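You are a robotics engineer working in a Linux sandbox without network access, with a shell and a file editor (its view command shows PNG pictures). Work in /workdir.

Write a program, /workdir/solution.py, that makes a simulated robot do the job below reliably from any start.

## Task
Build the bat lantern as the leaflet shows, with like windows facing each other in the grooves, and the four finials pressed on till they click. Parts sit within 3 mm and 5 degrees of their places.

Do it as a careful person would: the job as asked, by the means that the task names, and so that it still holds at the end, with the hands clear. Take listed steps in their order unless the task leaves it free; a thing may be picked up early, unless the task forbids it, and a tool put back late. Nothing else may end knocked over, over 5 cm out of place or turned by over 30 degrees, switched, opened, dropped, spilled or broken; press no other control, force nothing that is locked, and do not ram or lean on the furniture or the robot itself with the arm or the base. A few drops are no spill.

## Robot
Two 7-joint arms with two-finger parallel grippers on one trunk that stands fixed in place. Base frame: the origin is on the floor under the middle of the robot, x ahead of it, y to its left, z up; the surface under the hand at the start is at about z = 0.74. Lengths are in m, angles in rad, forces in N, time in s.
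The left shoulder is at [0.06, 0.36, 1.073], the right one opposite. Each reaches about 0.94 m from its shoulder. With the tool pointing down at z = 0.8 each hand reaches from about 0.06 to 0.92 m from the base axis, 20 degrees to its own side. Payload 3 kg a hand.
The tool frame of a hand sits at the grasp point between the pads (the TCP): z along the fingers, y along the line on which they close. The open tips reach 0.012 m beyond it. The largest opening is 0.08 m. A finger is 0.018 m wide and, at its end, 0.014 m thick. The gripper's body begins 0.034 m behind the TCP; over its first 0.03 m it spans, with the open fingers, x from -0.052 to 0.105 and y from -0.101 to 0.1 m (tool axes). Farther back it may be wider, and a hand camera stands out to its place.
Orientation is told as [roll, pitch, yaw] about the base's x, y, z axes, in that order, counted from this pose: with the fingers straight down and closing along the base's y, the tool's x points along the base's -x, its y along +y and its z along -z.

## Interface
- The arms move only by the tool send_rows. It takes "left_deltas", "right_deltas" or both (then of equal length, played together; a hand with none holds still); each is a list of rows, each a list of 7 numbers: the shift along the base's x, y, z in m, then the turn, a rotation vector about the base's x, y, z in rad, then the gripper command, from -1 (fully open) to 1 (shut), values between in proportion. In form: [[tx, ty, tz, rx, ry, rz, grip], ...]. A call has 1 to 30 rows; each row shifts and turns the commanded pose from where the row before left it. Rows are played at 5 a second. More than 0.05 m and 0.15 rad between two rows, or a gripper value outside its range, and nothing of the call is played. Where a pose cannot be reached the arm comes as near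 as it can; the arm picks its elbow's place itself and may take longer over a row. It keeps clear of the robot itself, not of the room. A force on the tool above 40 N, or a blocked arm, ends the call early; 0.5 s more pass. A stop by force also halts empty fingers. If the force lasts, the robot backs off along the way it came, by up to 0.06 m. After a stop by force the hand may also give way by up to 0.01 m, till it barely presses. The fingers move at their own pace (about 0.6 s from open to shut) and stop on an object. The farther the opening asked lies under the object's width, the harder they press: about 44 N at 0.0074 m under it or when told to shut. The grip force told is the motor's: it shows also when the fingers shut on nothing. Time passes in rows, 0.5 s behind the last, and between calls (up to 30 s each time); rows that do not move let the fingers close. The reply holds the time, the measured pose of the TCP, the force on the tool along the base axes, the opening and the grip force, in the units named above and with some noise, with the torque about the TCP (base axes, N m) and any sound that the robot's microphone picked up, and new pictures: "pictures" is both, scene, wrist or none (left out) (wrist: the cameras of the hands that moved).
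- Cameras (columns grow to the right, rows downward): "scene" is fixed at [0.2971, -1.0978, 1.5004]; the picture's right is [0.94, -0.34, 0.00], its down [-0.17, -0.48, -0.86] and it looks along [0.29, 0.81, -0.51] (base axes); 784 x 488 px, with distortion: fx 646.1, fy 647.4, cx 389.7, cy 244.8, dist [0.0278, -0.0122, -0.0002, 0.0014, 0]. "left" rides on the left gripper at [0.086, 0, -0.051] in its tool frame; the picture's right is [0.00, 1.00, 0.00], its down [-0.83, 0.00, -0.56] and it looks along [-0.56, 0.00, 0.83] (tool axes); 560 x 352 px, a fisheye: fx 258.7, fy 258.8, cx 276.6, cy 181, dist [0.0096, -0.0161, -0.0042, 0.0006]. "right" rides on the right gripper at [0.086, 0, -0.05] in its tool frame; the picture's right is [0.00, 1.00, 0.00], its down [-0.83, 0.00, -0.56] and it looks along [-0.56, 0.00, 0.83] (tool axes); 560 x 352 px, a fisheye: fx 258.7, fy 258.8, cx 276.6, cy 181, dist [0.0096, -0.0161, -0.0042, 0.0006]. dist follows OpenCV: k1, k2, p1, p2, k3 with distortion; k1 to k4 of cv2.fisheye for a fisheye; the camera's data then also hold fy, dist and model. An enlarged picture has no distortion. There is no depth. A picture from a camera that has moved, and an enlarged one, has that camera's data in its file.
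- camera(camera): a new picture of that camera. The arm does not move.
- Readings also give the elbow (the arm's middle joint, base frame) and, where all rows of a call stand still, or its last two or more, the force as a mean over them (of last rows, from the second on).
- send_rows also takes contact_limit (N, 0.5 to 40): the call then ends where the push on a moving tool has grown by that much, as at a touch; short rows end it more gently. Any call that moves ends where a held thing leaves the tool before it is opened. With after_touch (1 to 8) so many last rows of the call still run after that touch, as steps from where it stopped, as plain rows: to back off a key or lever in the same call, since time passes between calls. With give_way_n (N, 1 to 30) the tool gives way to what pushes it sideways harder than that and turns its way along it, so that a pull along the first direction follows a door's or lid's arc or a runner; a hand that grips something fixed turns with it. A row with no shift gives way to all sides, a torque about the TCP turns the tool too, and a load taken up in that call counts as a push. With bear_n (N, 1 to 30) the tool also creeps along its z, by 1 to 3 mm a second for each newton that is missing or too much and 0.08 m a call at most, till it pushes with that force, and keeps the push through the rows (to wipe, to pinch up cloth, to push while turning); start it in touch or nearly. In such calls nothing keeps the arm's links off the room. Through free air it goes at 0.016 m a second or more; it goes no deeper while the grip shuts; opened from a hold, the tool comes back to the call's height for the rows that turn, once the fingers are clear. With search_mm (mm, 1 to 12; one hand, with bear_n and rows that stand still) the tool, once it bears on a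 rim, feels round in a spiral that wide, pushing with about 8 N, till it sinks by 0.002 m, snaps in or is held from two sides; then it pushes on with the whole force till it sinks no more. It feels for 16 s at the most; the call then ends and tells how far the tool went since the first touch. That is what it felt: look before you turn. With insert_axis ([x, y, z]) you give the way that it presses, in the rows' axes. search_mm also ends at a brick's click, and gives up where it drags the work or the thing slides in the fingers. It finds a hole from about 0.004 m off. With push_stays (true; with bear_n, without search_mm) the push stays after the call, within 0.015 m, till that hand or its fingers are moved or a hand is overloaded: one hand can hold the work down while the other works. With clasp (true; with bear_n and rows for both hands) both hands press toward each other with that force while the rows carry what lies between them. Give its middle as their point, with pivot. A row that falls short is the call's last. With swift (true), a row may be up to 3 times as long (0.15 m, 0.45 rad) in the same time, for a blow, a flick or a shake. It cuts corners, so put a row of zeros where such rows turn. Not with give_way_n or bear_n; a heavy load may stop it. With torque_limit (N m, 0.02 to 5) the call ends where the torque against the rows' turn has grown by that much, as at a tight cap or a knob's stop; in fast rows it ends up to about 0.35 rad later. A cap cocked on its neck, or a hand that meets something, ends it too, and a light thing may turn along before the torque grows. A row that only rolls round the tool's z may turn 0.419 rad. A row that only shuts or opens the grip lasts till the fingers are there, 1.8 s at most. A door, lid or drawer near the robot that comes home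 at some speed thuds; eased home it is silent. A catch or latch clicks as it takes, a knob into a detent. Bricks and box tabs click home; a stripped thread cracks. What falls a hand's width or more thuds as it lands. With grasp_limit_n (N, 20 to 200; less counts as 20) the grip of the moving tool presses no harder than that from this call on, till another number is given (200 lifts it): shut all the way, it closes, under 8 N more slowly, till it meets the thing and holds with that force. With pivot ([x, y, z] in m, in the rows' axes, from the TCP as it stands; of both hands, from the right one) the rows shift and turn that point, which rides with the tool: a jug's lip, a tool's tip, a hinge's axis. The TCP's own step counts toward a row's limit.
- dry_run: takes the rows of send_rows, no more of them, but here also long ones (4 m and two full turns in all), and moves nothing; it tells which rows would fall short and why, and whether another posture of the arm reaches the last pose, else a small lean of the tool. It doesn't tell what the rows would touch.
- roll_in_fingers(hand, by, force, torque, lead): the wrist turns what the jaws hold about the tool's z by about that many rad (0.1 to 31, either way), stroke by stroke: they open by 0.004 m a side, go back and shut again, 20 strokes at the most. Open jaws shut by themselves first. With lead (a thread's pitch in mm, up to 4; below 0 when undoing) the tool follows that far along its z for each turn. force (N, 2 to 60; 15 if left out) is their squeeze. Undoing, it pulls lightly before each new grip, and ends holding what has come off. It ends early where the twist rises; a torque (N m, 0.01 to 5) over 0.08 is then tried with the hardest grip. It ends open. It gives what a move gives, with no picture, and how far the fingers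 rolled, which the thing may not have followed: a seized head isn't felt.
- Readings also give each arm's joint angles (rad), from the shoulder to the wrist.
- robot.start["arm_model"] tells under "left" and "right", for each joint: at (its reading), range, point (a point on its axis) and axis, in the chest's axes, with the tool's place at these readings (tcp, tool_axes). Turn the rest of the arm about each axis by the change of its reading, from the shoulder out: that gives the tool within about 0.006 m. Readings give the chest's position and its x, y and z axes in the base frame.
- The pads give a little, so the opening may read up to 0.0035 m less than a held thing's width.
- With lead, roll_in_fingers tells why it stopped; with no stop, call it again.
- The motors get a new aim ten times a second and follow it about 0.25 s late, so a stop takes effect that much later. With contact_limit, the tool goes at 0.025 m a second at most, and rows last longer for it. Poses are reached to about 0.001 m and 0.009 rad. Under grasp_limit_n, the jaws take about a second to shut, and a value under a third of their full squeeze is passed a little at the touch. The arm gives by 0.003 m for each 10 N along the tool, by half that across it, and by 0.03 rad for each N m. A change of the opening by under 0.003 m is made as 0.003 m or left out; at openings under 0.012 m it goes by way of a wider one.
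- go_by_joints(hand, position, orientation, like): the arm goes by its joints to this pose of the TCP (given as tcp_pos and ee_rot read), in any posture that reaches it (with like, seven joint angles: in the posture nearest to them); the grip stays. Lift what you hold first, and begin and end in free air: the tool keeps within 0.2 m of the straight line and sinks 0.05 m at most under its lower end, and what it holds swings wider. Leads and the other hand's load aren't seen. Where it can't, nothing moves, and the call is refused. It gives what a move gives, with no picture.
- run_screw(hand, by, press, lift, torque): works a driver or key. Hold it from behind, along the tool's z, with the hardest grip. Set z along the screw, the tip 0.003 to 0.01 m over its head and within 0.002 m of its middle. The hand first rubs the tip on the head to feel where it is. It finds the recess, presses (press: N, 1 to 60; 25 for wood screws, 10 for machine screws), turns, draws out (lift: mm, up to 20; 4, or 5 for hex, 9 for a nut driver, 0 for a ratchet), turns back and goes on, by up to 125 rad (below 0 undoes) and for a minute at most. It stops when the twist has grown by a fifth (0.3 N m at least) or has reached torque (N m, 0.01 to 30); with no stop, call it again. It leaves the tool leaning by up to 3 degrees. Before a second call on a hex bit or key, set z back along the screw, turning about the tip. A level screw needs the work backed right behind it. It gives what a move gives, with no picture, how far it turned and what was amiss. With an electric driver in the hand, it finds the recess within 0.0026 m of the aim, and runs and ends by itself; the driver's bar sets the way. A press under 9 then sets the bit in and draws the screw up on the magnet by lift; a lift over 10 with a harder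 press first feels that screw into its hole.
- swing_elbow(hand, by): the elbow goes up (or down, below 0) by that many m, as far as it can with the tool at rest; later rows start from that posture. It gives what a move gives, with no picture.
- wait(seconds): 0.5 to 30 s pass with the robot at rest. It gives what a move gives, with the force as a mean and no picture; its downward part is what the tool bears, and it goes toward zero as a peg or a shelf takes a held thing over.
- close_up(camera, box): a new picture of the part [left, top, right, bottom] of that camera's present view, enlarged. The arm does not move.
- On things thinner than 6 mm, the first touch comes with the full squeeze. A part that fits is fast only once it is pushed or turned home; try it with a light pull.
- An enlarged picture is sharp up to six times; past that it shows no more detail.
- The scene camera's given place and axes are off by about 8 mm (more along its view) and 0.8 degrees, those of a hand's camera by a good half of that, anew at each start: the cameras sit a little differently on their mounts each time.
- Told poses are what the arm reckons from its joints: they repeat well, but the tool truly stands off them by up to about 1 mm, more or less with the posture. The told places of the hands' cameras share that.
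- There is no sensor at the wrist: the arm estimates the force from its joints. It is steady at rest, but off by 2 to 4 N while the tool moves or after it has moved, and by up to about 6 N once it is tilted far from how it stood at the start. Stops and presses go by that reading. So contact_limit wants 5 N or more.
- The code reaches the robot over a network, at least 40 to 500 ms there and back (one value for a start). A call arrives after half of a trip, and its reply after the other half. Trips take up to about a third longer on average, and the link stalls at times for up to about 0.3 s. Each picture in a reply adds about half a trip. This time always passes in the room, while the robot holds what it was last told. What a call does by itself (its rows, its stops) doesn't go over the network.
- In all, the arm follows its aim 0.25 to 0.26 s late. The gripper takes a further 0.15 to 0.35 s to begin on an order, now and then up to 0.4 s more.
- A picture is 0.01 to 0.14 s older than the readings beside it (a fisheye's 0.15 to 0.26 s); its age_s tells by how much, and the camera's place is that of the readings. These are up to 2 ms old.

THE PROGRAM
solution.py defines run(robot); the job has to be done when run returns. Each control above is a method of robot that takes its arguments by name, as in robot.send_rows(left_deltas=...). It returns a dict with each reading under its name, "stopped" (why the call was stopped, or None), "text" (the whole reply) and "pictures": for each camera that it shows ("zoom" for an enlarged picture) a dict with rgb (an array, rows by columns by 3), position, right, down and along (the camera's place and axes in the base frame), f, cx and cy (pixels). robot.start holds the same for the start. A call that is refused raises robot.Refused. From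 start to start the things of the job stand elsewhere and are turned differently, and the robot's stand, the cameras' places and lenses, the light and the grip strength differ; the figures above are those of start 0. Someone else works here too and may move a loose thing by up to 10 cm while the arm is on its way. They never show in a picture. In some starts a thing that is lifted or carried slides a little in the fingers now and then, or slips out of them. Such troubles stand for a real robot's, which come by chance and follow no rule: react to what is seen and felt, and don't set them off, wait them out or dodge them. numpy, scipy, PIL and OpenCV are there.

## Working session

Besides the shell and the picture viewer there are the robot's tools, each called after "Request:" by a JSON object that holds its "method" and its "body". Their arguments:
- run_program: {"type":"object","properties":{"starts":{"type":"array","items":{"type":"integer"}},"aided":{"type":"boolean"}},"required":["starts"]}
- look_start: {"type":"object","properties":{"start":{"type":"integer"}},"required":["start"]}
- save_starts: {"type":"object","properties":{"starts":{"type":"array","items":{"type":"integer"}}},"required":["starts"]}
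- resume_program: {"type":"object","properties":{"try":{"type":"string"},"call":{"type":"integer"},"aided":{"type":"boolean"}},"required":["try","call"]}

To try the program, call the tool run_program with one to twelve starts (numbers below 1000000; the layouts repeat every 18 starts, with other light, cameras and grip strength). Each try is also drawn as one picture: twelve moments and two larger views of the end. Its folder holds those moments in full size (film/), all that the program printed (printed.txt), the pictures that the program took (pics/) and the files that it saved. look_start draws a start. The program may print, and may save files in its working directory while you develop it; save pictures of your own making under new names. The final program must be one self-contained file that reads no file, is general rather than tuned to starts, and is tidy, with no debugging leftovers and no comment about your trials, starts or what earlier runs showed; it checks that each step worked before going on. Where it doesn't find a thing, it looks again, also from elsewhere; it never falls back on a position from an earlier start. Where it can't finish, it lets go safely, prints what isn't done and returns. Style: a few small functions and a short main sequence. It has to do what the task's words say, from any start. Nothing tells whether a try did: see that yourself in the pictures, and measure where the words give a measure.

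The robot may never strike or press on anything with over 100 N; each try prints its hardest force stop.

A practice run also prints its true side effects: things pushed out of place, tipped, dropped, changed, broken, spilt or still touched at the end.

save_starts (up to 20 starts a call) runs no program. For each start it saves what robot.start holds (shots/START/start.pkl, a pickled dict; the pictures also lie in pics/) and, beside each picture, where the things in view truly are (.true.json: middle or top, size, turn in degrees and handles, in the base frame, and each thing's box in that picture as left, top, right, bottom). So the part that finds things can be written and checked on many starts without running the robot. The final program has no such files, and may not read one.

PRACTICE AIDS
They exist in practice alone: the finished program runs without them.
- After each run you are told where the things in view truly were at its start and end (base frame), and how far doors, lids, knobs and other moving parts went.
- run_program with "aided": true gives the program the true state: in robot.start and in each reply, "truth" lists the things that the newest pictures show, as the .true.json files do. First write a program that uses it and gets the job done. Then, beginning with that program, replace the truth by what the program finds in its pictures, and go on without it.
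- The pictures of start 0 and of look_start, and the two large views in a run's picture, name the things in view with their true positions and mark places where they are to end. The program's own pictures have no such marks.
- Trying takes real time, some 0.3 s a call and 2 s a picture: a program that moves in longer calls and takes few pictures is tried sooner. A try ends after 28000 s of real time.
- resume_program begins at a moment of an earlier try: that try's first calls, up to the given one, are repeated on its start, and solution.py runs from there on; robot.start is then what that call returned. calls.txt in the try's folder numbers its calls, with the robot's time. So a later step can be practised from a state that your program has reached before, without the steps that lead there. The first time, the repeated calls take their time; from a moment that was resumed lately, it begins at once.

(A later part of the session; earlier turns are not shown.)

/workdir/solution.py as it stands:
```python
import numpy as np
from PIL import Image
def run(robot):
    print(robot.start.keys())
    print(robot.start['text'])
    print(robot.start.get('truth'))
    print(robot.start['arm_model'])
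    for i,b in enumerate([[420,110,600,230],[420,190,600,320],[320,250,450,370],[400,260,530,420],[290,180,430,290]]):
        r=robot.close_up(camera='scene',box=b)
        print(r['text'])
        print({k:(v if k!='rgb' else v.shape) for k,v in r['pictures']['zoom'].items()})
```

View /workdir/pics/ov0.png

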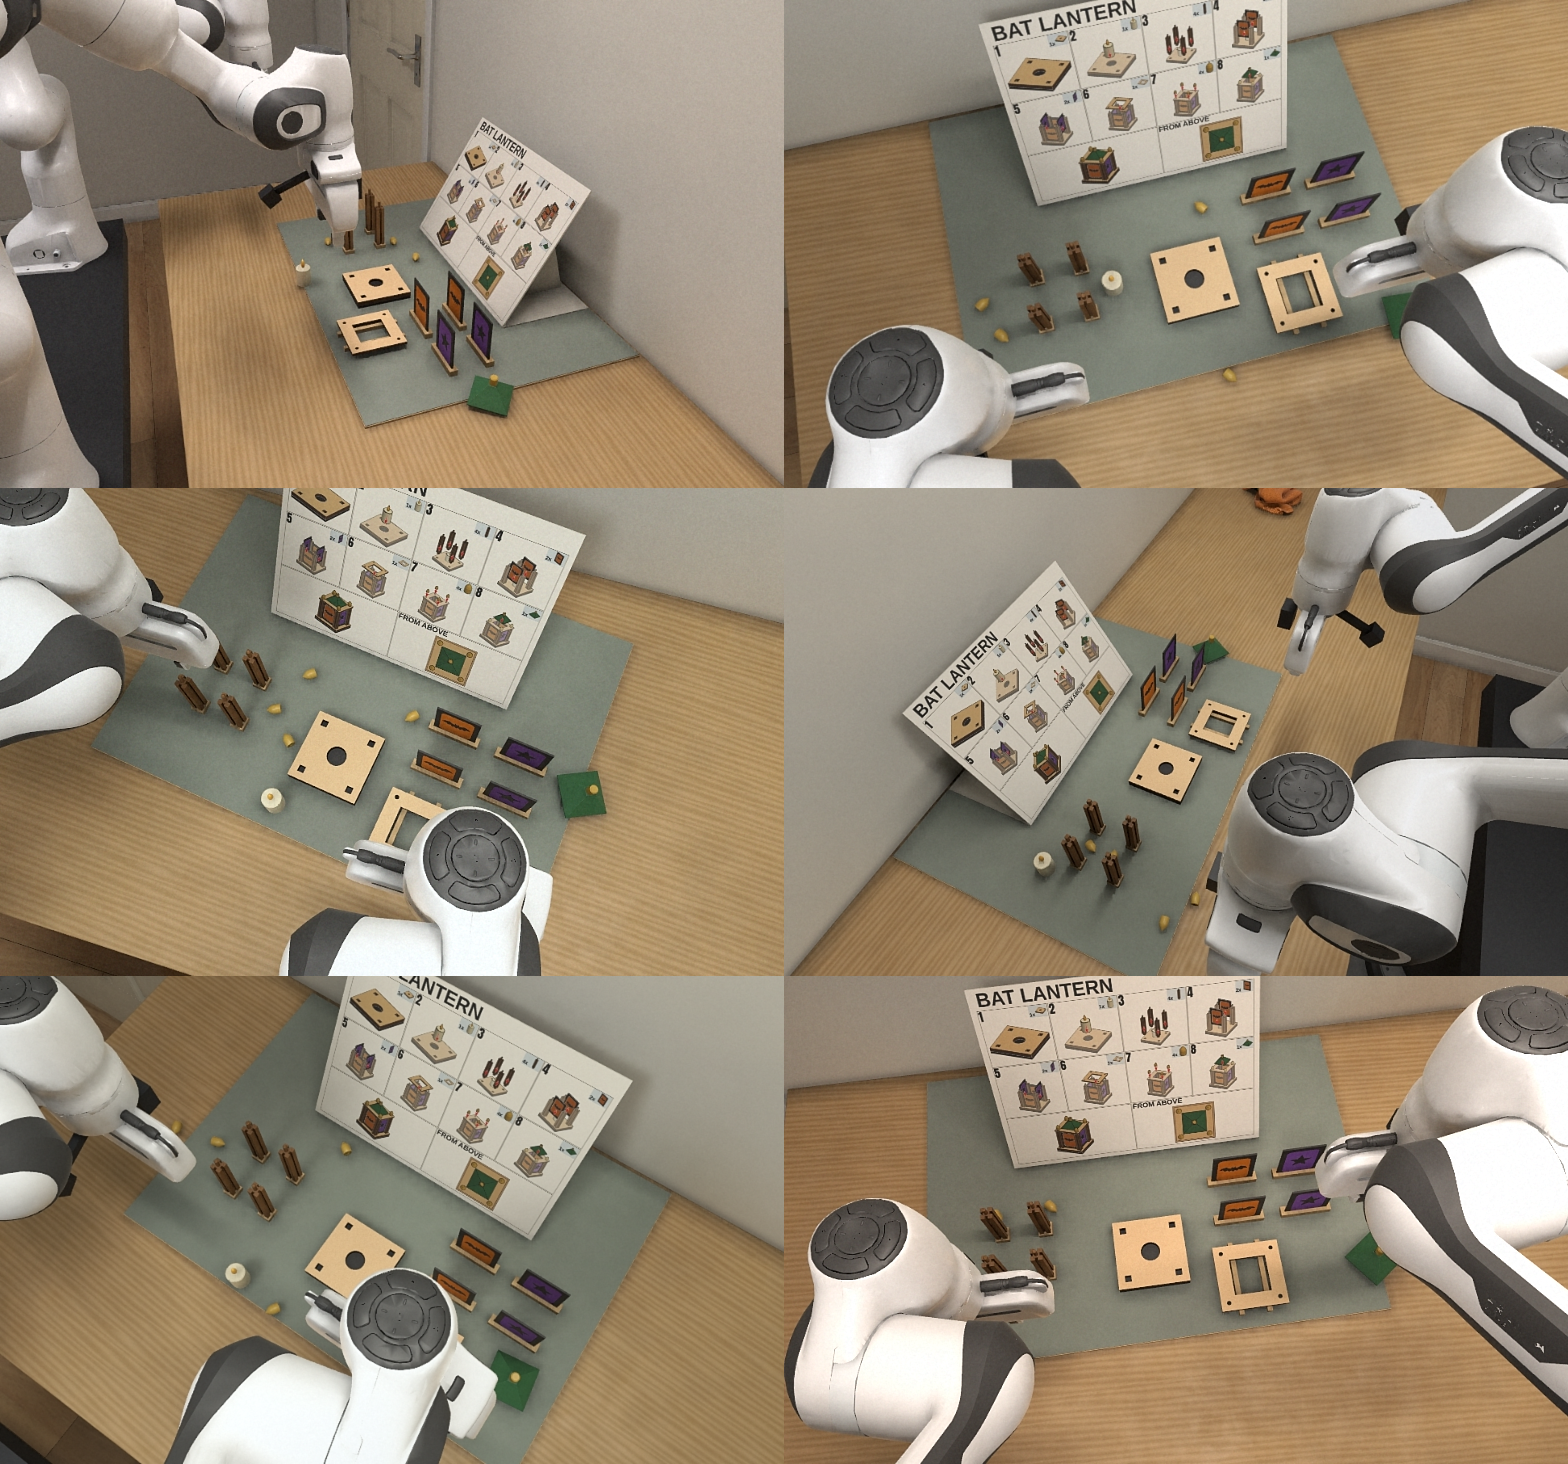

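View /workdir/pics/ov1.png

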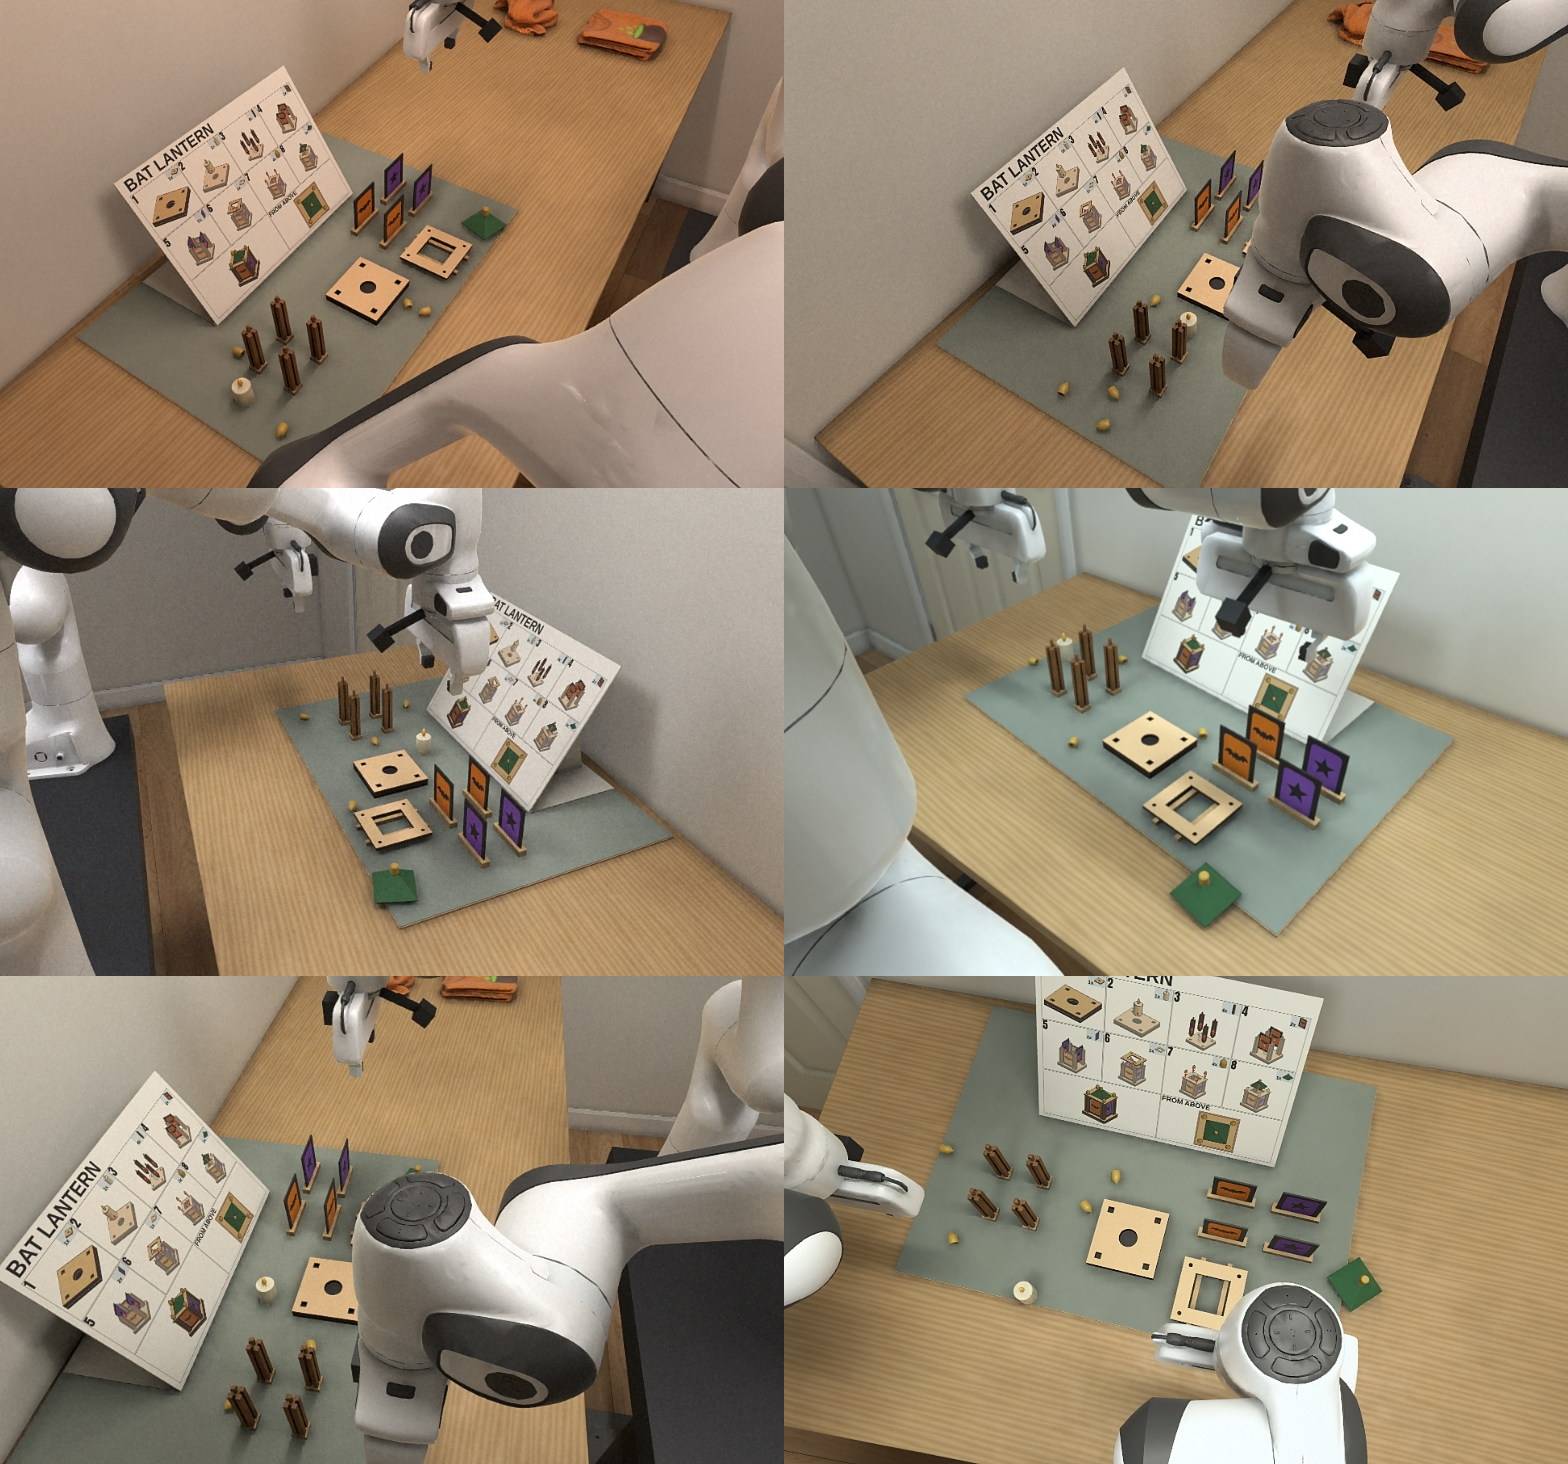

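View /workdir/pics/ov2.png

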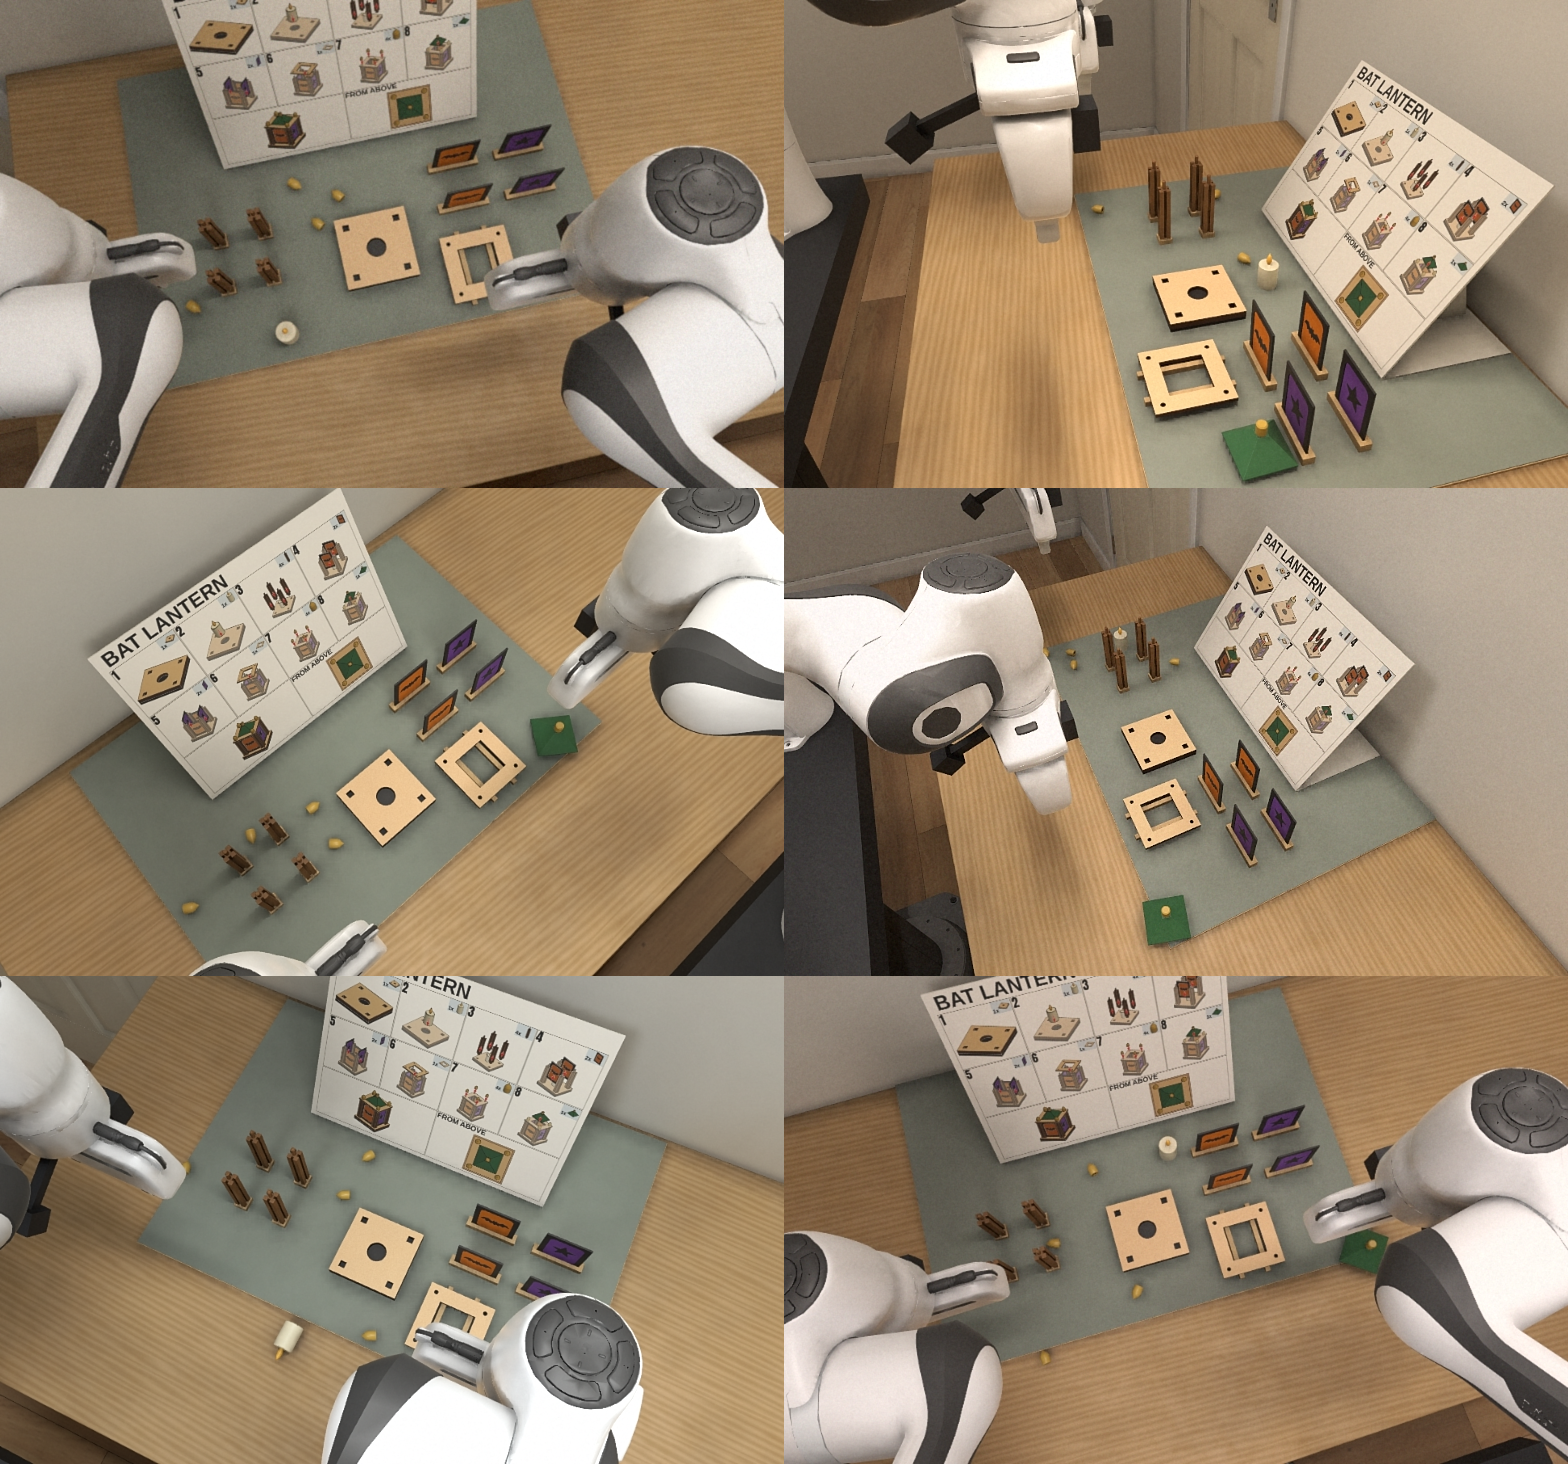

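```bash
mkdir -p /workdir/dev; cd /workdir; cat > dev/lib0.py <<'EOF'
import numpy as np, pickle, time
from scipy.spatial.transform import Rotation as Rot
R0=np.diag([-1.,1,-1])
def rpy(r,p,y): return Rot.from_euler('xyz',[r,p,y]).as_matrix()@R0
class B:
    def __init__(s,robot):
        s.r=robot; s.last=robot.start; s.grip={'left':-1,'right':-1}; s.n=0
    def pose(s,h):
        return np.array(s.last[h+'_tcp_pos']), rpy(*s.last[h+'_ee_rot'])
    def move(s,h,p,R=None,step=0.04,astep=0.12,hold=1,**kw):
        p0,Ra=s.pose(h)
        if R is None: R=Ra
        d=np.array(p)-p0; w=Rot.from_matrix(R@Ra.T).as_rotvec()
        n=int(max(1,np.ceil(np.linalg.norm(d)/step),np.ceil(np.linalg.norm(w)/astep)))
        rows=[[*(d/n),*(w/n),s.grip[h]]]*n+[[0]*6+[s.grip[h]]]*hold
        for i in range(0,len(rows),30):
            s.last=s.r.send_rows(**{h+'_deltas':rows[i:i+30]},**kw)
            if s.last['stopped']: print('STOP',s.last['stopped']); break
        p1,R1=s.pose(h)
        print(h,'err',np.round((p1-p)*1000,2),np.round(Rot.from_matrix(R1@R.T).as_rotvec(),4),s.last[h+'_wrist_force'],s.last[h+'_joint angles'],s.last['clock'])
        return s.last
    def rows(s,h,rows,**kw):
        s.last=s.r.send_rows(**{h+'_deltas':rows},**kw); return s.last
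    def setgrip(s,h,w,**kw):
        s.grip[h]=float(1-2*w/0.08)
        return s.rows(h,[[0]*6+[s.grip[h]]],**kw)
    def campose(s,h):
        p,R=s.pose(h)
        C=np.array([[0,1,0],[-.829,0,-.559],[-.559,0,.829]]).T
        return p+R@[0.086,0,-0.051],R@C
    def px(s,h,X):
        p,C=s.campose(h); v=C.T@(np.array(X)-p)
        th=np.arctan2(np.hypot(v[0],v[1]),v[2]); a=np.arctan2(v[1],v[0])
        return 276.6+258.7*th*np.cos(a),181+258.7*th*np.sin(a)
    def zoom(s,h,X,z):
        u,v=s.px(h,X); w,hh=560/z/2,352/z/2
        u=np.clip(u,w,560-w); v=np.clip(v,hh,352-hh)
        r=s.r.close_up(camera=h,box=[int(u-w),int(v-hh),int(u+w),int(v+hh)])
        return r['pictures']['zoom']
    def view(s,h,X,d,tilt,yaw):
        """camera at distance d looking at X, its axis tilted from vertical"""
        R=rpy(0,-(tilt-np.radians(34)),yaw)
        al=R@[-.559,0,.829]
        s.move(h,np.array(X)-al*d-R@[0.086,0,-0.051],R,hold=2)
EOF
cat > dev/e1.py <<'EOF'
def run(robot):
    b=B(robot); rad=np.radians
    print(robot.start['text'])
    # left: posts, finial, candle
    b.move('right',[0.45,-0.35,1.0])
    X=[0.65,0.205,0.85]
    b.view('left',X,0.16,rad(0),0); print(b.last['text']); r=robot.camera(camera='left'); print(r.keys(), r['text']); b.zoom('left',X,6)
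    b.view('left',X,0.17,rad(34),0); b.zoom('left',X,6); b.zoom('left',[0.65,0.205,0.755],6); b.zoom('left',[0.614,0.181,0.753],6); b.zoom('left',[0.68,0.17,0.8],2)
    b.view('left',X,0.2,rad(45),rad(-60)); b.zoom('left',X,6); b.zoom('left',[0.65,0.205,0.755],6); b.zoom('left',[0.614,0.181,0.753],6);b.zoom('left',[0.68,0.17,0.8],2)
    b.move('left',[0.5,0.1,0.95],rpy(0,0,0))
    b.view('left',[0.524,0.041,0.775],0.17,rad(45),0); b.zoom('left',[0.524,0.041,0.775],3.5)
    b.move('left',[0.5,0.1,0.95],rpy(0,0,0))
    b.view('left',[0.66,-0.03,0.762],0.22,rad(20),0); b.zoom('left',[0.66,-0.03,0.762],2); b.zoom('left',[0.62,0.01,0.762],6)
    b.move('left',[0.45,0.3,1.0],rpy(0,0,0))
    X=[0.6,-0.18,0.761]
    b.view('right',X,0.2,rad(10),0); b.zoom('right',X,2)
    b.view('right',X,0.22,rad(62),0); b.zoom('right',X,3); b.zoom('right',[0.7,-0.18,0.79],3);b.zoom('right',[0.7,-0.29,0.79],3)
    b.move('right',[0.55,-0.35,0.95],rpy(0,0,0))
    X=[0.735,-0.401,0.77]
    b.view('right',X,0.2,rad(60),rad(-30)); b.zoom('right',X,3.5)
EOF
cat dev/lib0.py dev/e1.py > solution.py
```

```text
(no output)
```

Request:
{"method": "run_program", "body": {"starts": [0], "aided": true}}

```text
start 0: the program ran to its end; ended at 45 s after 31 calls; force stops 0; side effects: none; picture: runs/003_start0/film.png
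truly, at the start (base frame, m): lantern base middle [0.66, -0.03, 0.754], turned -90.0 degrees; pillar candle middle [0.524, 0.041, 0.775], turned -52.0 degrees; grooved post middle [0.65, 0.205, 0.804], turned -90.0 degrees; bat window middle [0.7, -0.18, 0.791], turned -90.0 degrees; grooved post middle [0.65, 0.135, 0.804], turned -90.0 degrees; bat window middle [0.77, -0.18, 0.791], turned -90.0 degrees; grooved post middle [0.725, 0.205, 0.804], turned -90.0 degrees; star window middle [0.7, -0.29, 0.791], turned -90.0 degrees; grooved post middle [0.725, 0.135, 0.804], turned -90.0 degrees; star window middle [0.77, -0.29, 0.791], turned -90.0 degrees; top frame middle [0.6, -0.18, 0.758], turned -90.0 degrees; lantern roof middle [0.735, -0.401, 0.77], turned -38.0 degrees; finial middle [0.736, 0.24, 0.753], turned 7.0 degrees; finial middle [0.78, 0.047, 0.753], turned -26.0 degrees; finial middle [0.758, 0.131, 0.753], turned -10.0 degrees; finial middle [0.614, 0.181, 0.753], turned -15.0 degrees
truly, at the end (base frame, m): lantern base middle [0.66, -0.03, 0.754], turned -90.0 degrees; pillar candle middle [0.524, 0.041, 0.775], turned -52.0 degrees; grooved post middle [0.65, 0.205, 0.804], turned -90.0 degrees; bat window middle [0.7, -0.18, 0.791], turned -90.0 degrees; grooved post middle [0.65, 0.135, 0.804], turned -90.0 degrees; bat window middle [0.77, -0.18, 0.791], turned -90.0 degrees; grooved post middle [0.725, 0.205, 0.804], turned -90.0 degrees; star window middle [0.7, -0.29, 0.791], turned -90.0 degrees; grooved post middle [0.725, 0.135, 0.804], turned -90.0 degrees; star window middle [0.77, -0.29, 0.791], turned -90.0 degrees; top frame middle [0.6, -0.18, 0.758], turned -90.0 degrees; lantern roof middle [0.735, -0.401, 0.77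], turned -38.0 degrees; finial middle [0.736, 0.24, 0.753], turned 7.0 degrees; finial middle [0.758, 0.131, 0.753], turned -10.0 degrees; finial middle [0.614, 0.181, 0.753], turned -15.0 degrees; bat lantern kit board middle [0.78, -0.03, 0.749], turned -90.0 degrees
6, 1.4, 1.0] [0.129, -0.386, -0.105, 2.67, -0.051, 0.857, 0.063] 1.9
left err [ 0.3  -0.5  -0.01] [-0.0033  0.0006 -0.0018] [-1.6, -0.8, 1.0] [0.136, 0.932, 0.117, 1.0, 0.038, 1.792, 0.229] 4.7
clock: 4.7
left_tcp_pos: [0.6931, 0.2045, 0.9196]
left_ee_rot: [-0.004, 0.594, -0.004]
left_wrist_force: [-1.6, -0.8, 1.0]
left_mean force: [-1.49, -0.41, 1.77]
left_torque: [0.04, -0.27, 0.09]
left_opening: 0.0799
left_finger_force: 0.0
left_joint angles: [0.136, 0.932, 0.117, 1.0, 0.038, 1.792, 0.229]
left_elbow: [0.3581, 0.3101, 1.1961]
right_tcp_pos: [0.4502, -0.3503, 1.0003]
right_ee_rot: [0.0, 0.0, 0.0]
right_wrist_force: [0.1, -0.4, 1.1]
right_mean force: [0.0, -1.07, 1.02]
right_torque: [0.11, 0.09, 0.08]
right_opening: 0.0799
right_finger_force: 0.1
right_joint angles: [0.127, -0.386, -0.105, 2.669, -0.052, 0.857, 0.065]
right_elbow: [0.0188, -0.3742, 1.397]
left joints allow a turn about the tool's z of: [4.189, -1.92]
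chest position: [0.0002, -0.0, 1.0729]
chest axes: [[1.0, -0.0001, 0.0], [0.0001, 1.0, 0.0001], [0.0, -0.0001, 1.0]]
dict_keys(['stopped', 'text', 'taken', 'truth', 'pictures']) taken
left err [-0.27  0.2   0.17] [ 0.    -0.002  0.004] [0.2, -1.2, 1.3] [0.164, 0.314, 0.099, 2.009, -0.042, 0.819, 0.291] 8.3
left err [ 0.22 -0.3   0.13] [ 0.0027 -0.0007  0.0016] [0.8, -2.3, 1.5] [-0.082, 0.188, 0.26, 2.185, 0.159, 0.656, -0.995] 14.0
left err [-1.  -0.1  0.5] [ 0.002 -0.007 -0.002] [-0.4, 0.5, 0.8] [0.218, 0.061, 0.318, 2.339, -0.037, 0.74, 0.56] 19.5
left err [ 1.22  0.1  -0.75] [-0.002   0.009  -0.0004] [-1.2, 0.3, 0.8] [0.386, 0.305, 0.223, 2.335, -0.454, 0.391, 1.005] 21.5
left err [-0.4 -0.1  0.2] [-0.004 -0.003 -0.   ] [-0.3, -1.8, -0.5] [0.194, 0.063, 0.34, 2.337, -0.03, 0.74, 0.555] 23.9
left err [ 0.8  -0.2  -0.32] [ 0.0049  0.0007 -0.0012] [-1.7, -0.7, 0.4] [0.351, 0.866, 0.302, 1.206, -0.105, 1.306, 0.611] 26.4
left err [-1.  -0.3  1. ] [-0.005 -0.005 -0.001] [-1.0, -0.4, -0.3] [0.002, -0.38, 0.152, 2.662, 0.082, 0.852, 0.089] 31.0
right err [-0.52 -0.6  -0.57] [ 0.0018  0.0001 -0.0028] [0.5, -1.8, 0.1] [0.253, 0.597, 0.024, 1.684, 0.105, 1.265, 0.227] 33.9
right err [0.43 0.2  1.06] [-0.0027  0.0017  0.0016] [-0.9, 1.4, 2.1] [1.381, 0.408, -1.108, 2.601, -0.991, -0.216, 1.414] 37.8
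right err [-0.3  0.   0.4] [-0.    -0.001 -0.005] [-0.2, -0.2, 1.8] [0.375, 0.005, -0.354, 2.407, 0.003, 0.728, 0.023] 42.1
right err [ 0.66 -0.36 -0.57] [ 0.0025 -0.0028  0.0034] [-0.5, 0.8, 1.3] [0.567, 0.503, -0.553, 2.244, -0.098, 0.084, 0.738] 44.6
```

```bash
cd /workdir; ls runs/003_start0/pics; cat > dev/mont.py <<'EOF'
import sys,cv2,numpy as np
def mont(files,out,cols=2,scale=1.0):
    ims=[]
    for f in files:
        im=cv2.imread(f)
        if scale!=1: im=cv2.resize(im,None,fx=scale,fy=scale,interpolation=cv2.INTER_AREA if scale<1 else cv2.INTER_CUBIC)
        cv2.putText(im,f.split('/')[-1][:-4],(3,14),cv2.FONT_HERSHEY_SIMPLEX,0.45,(0,255,255),1)
        ims.append(im)
    h=max(i.shape[0] for i in ims); w=max(i.shape[1] for i in ims)
    rows=(len(ims)+cols-1)//cols
    g=np.zeros((rows*h,cols*w,3),np.uint8)
    for k,im in enumerate(ims): g[k//cols*h:k//cols*h+im.shape[0],k%cols*w:k%cols*w+im.shape[1]]=im
    cv2.imwrite(out,g)
if __name__=='__main__':
    mont(sys.argv[4:],sys.argv[1],int(sys.argv[2]),float(sys.argv[3]))
EOF
P=runs/003_start0/pics; python3 dev/mont.py pics/m1.png 3 1 $P/00[1-9]*.png;  python3 dev/mont.py pics/m2.png 3 1 $P/01*.png; cat $P/002*.json
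```

```text
000_left.json
000_left.png
000_right.json
000_right.png
000_scene.json
000_scene.png
003_left.json
003_left.png
005_zoom.json
005_zoom.png
007_zoom.json
007_zoom.png
008_zoom.json
008_zoom.png
009_zoom.json
009_zoom.png
010_zoom.json
010_zoom.png
013_zoom.json
013_zoom.png
014_zoom.json
014_zoom.png
015_zoom.json
015_zoom.png
017_zoom.json
017_zoom.png
021_zoom.json
021_zoom.png
024_zoom.json
024_zoom.png
026_zoom.json
026_zoom.png
030_zoom.json
030_zoom.png
032_zoom.json
032_zoom.png
033_zoom.json
033_zoom.png
034_zoom.json
034_zoom.png
039_zoom.json
039_zoom.pngcat: 'runs/003_start0/pics/002*.json': No such file or directory
```

View /workdir/pics/m1.png

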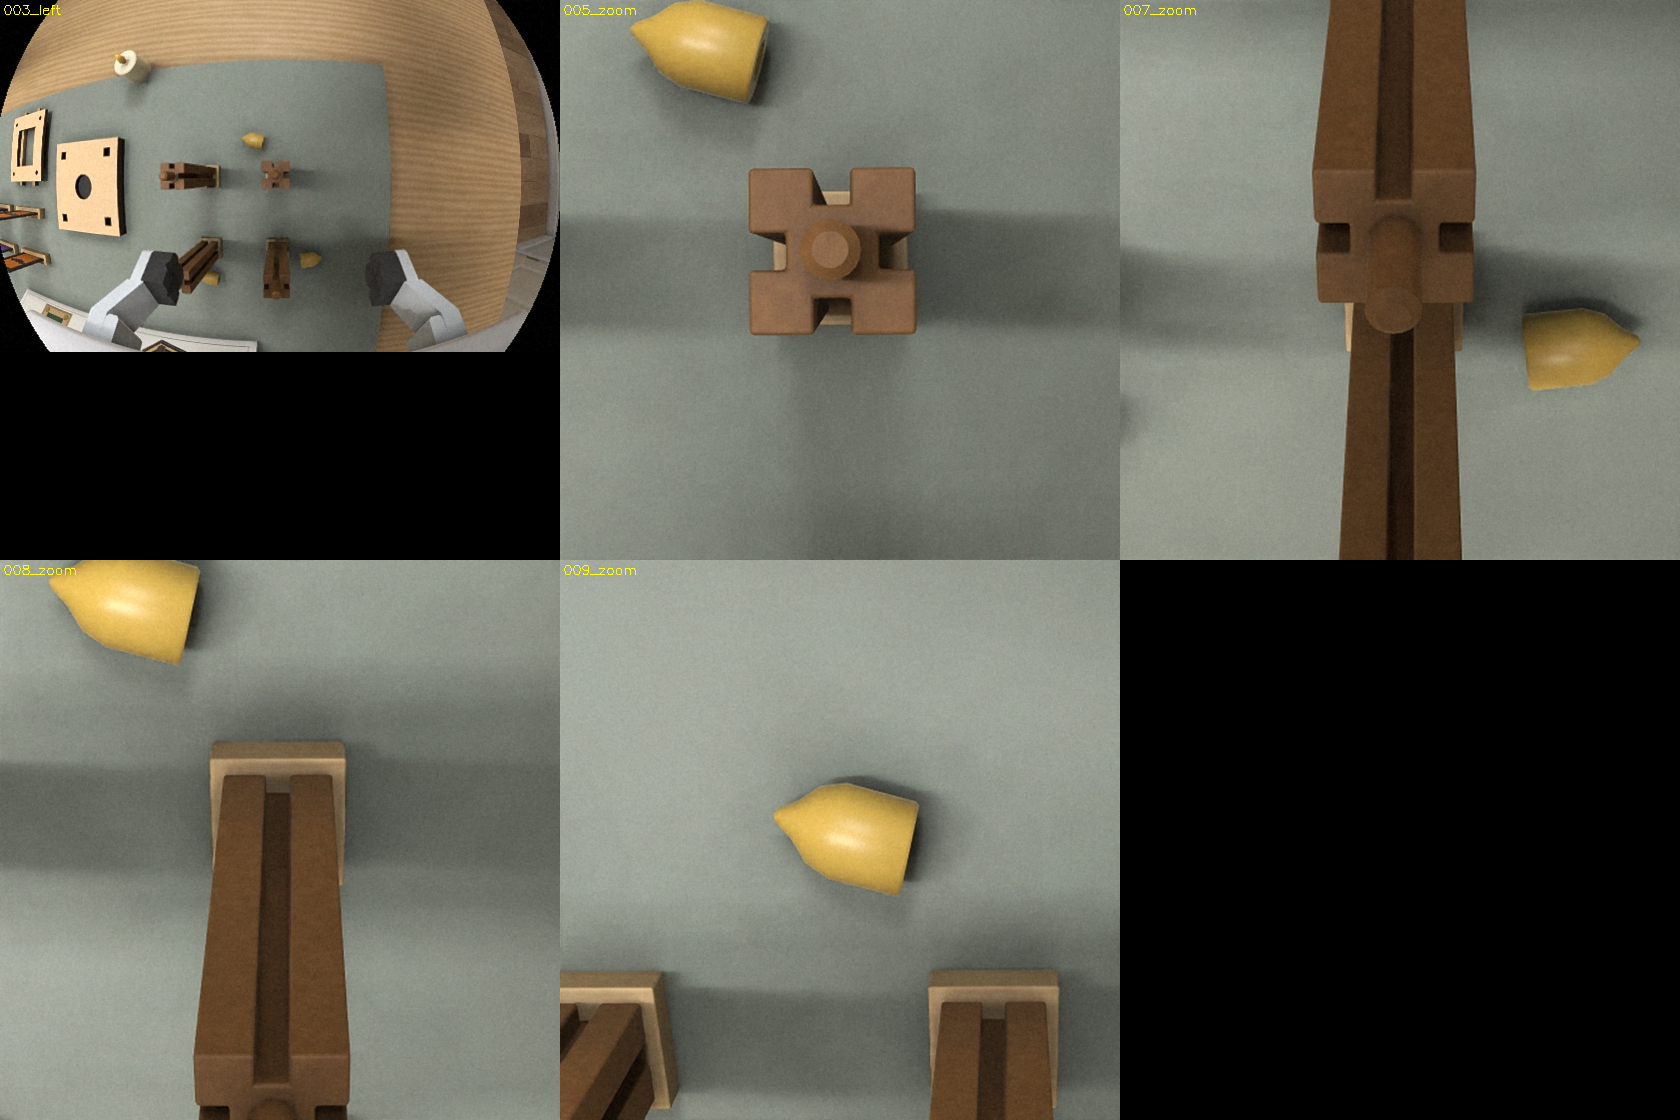

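View /workdir/pics/m2.png

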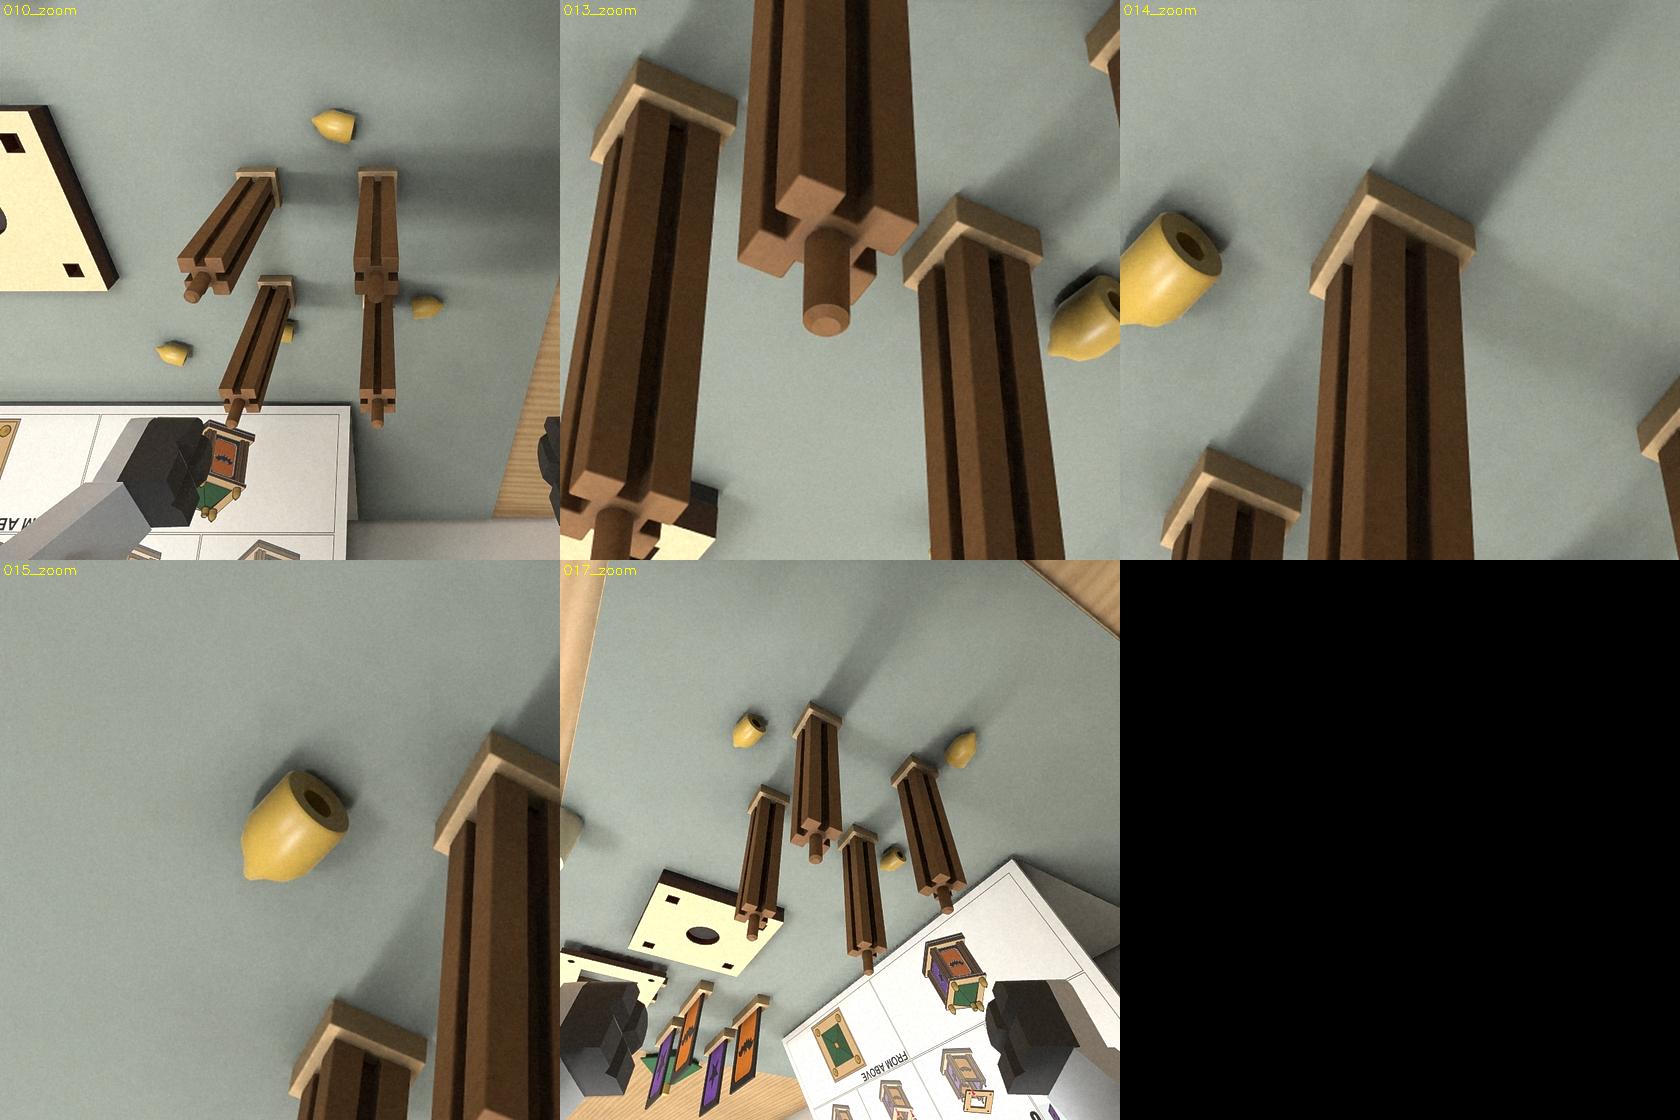

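```bash
cd /workdir; P=runs/003_start0/pics; python3 dev/mont.py pics/m1.png 3 1 $P/02*.png $P/03*.png; for i in 005 010 017 024; do cat $P/$i*.json; echo; done; cat runs/003_start0/calls.txt | head -40
```

```text
{"position": [0.65, 0.2048, 1.0104], "right": [0.0014, 1.0, -0.0027], "down": [1.0, -0.0014, 0.0039], "along": [0.0038, -0.0027, -1.0], "f": 1519.1, "cx": 277.5, "cy": 285.6, "age_s": 0.227}
{"position": [0.5549, 0.2049, 0.9907], "right": [-0.004, 1.0, -0.0003], "down": [0.8268, 0.0034, 0.5625], "along": [0.5625, 0.002, -0.8268], "f": 426.9, "cx": 379.4, "cy": 289.1, "age_s": 0.211}
{"position": [0.5796, 0.3267, 0.9916], "right": [0.8648, 0.5021, 0.001], "down": [0.3542, -0.6114, 0.7076], "along": [0.356, -0.6115, -0.7067], "f": 443.1, "cx": 261.4, "cy": 288.6, "age_s": 0.232}
{"position": [0.5851, -0.0306, 0.9684], "right": [0.0005, 1.0, 0.005], "down": [0.9384, -0.0022, 0.3456], "along": [0.3456, 0.0045, -0.9384], "f": 445.3, "cx": 281.3, "cy": 282.1, "age_s": 0.208}
1 1.9 s send_rows
2 4.7 s send_rows
3 5.2 s camera
4 5.8 s close_up
5 8.3 s send_rows
6 8.8 s close_up
7 9.4 s close_up
8 10.1 s close_up
9 10.7 s close_up
10 14.0 s send_rows
11 14.4 s close_up
12 15.1 s close_up
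13 15.8 s close_up
14 16.4 s close_up
15 19.5 s send_rows
16 21.5 s send_rows
17 21.9 s close_up
18 23.9 s send_rows
19 26.4 s send_rows
20 26.8 s close_up
21 27.4 s close_up
22 31.0 s send_rows
23 33.9 s send_rows
24 34.4 s close_up
25 37.8 s send_rows
26 38.2 s close_up
27 38.8 s close_up
28 39.5 s close_up
29 42.1 s send_rows
30 44.6 s send_rows
31 45.0 s close_up
```

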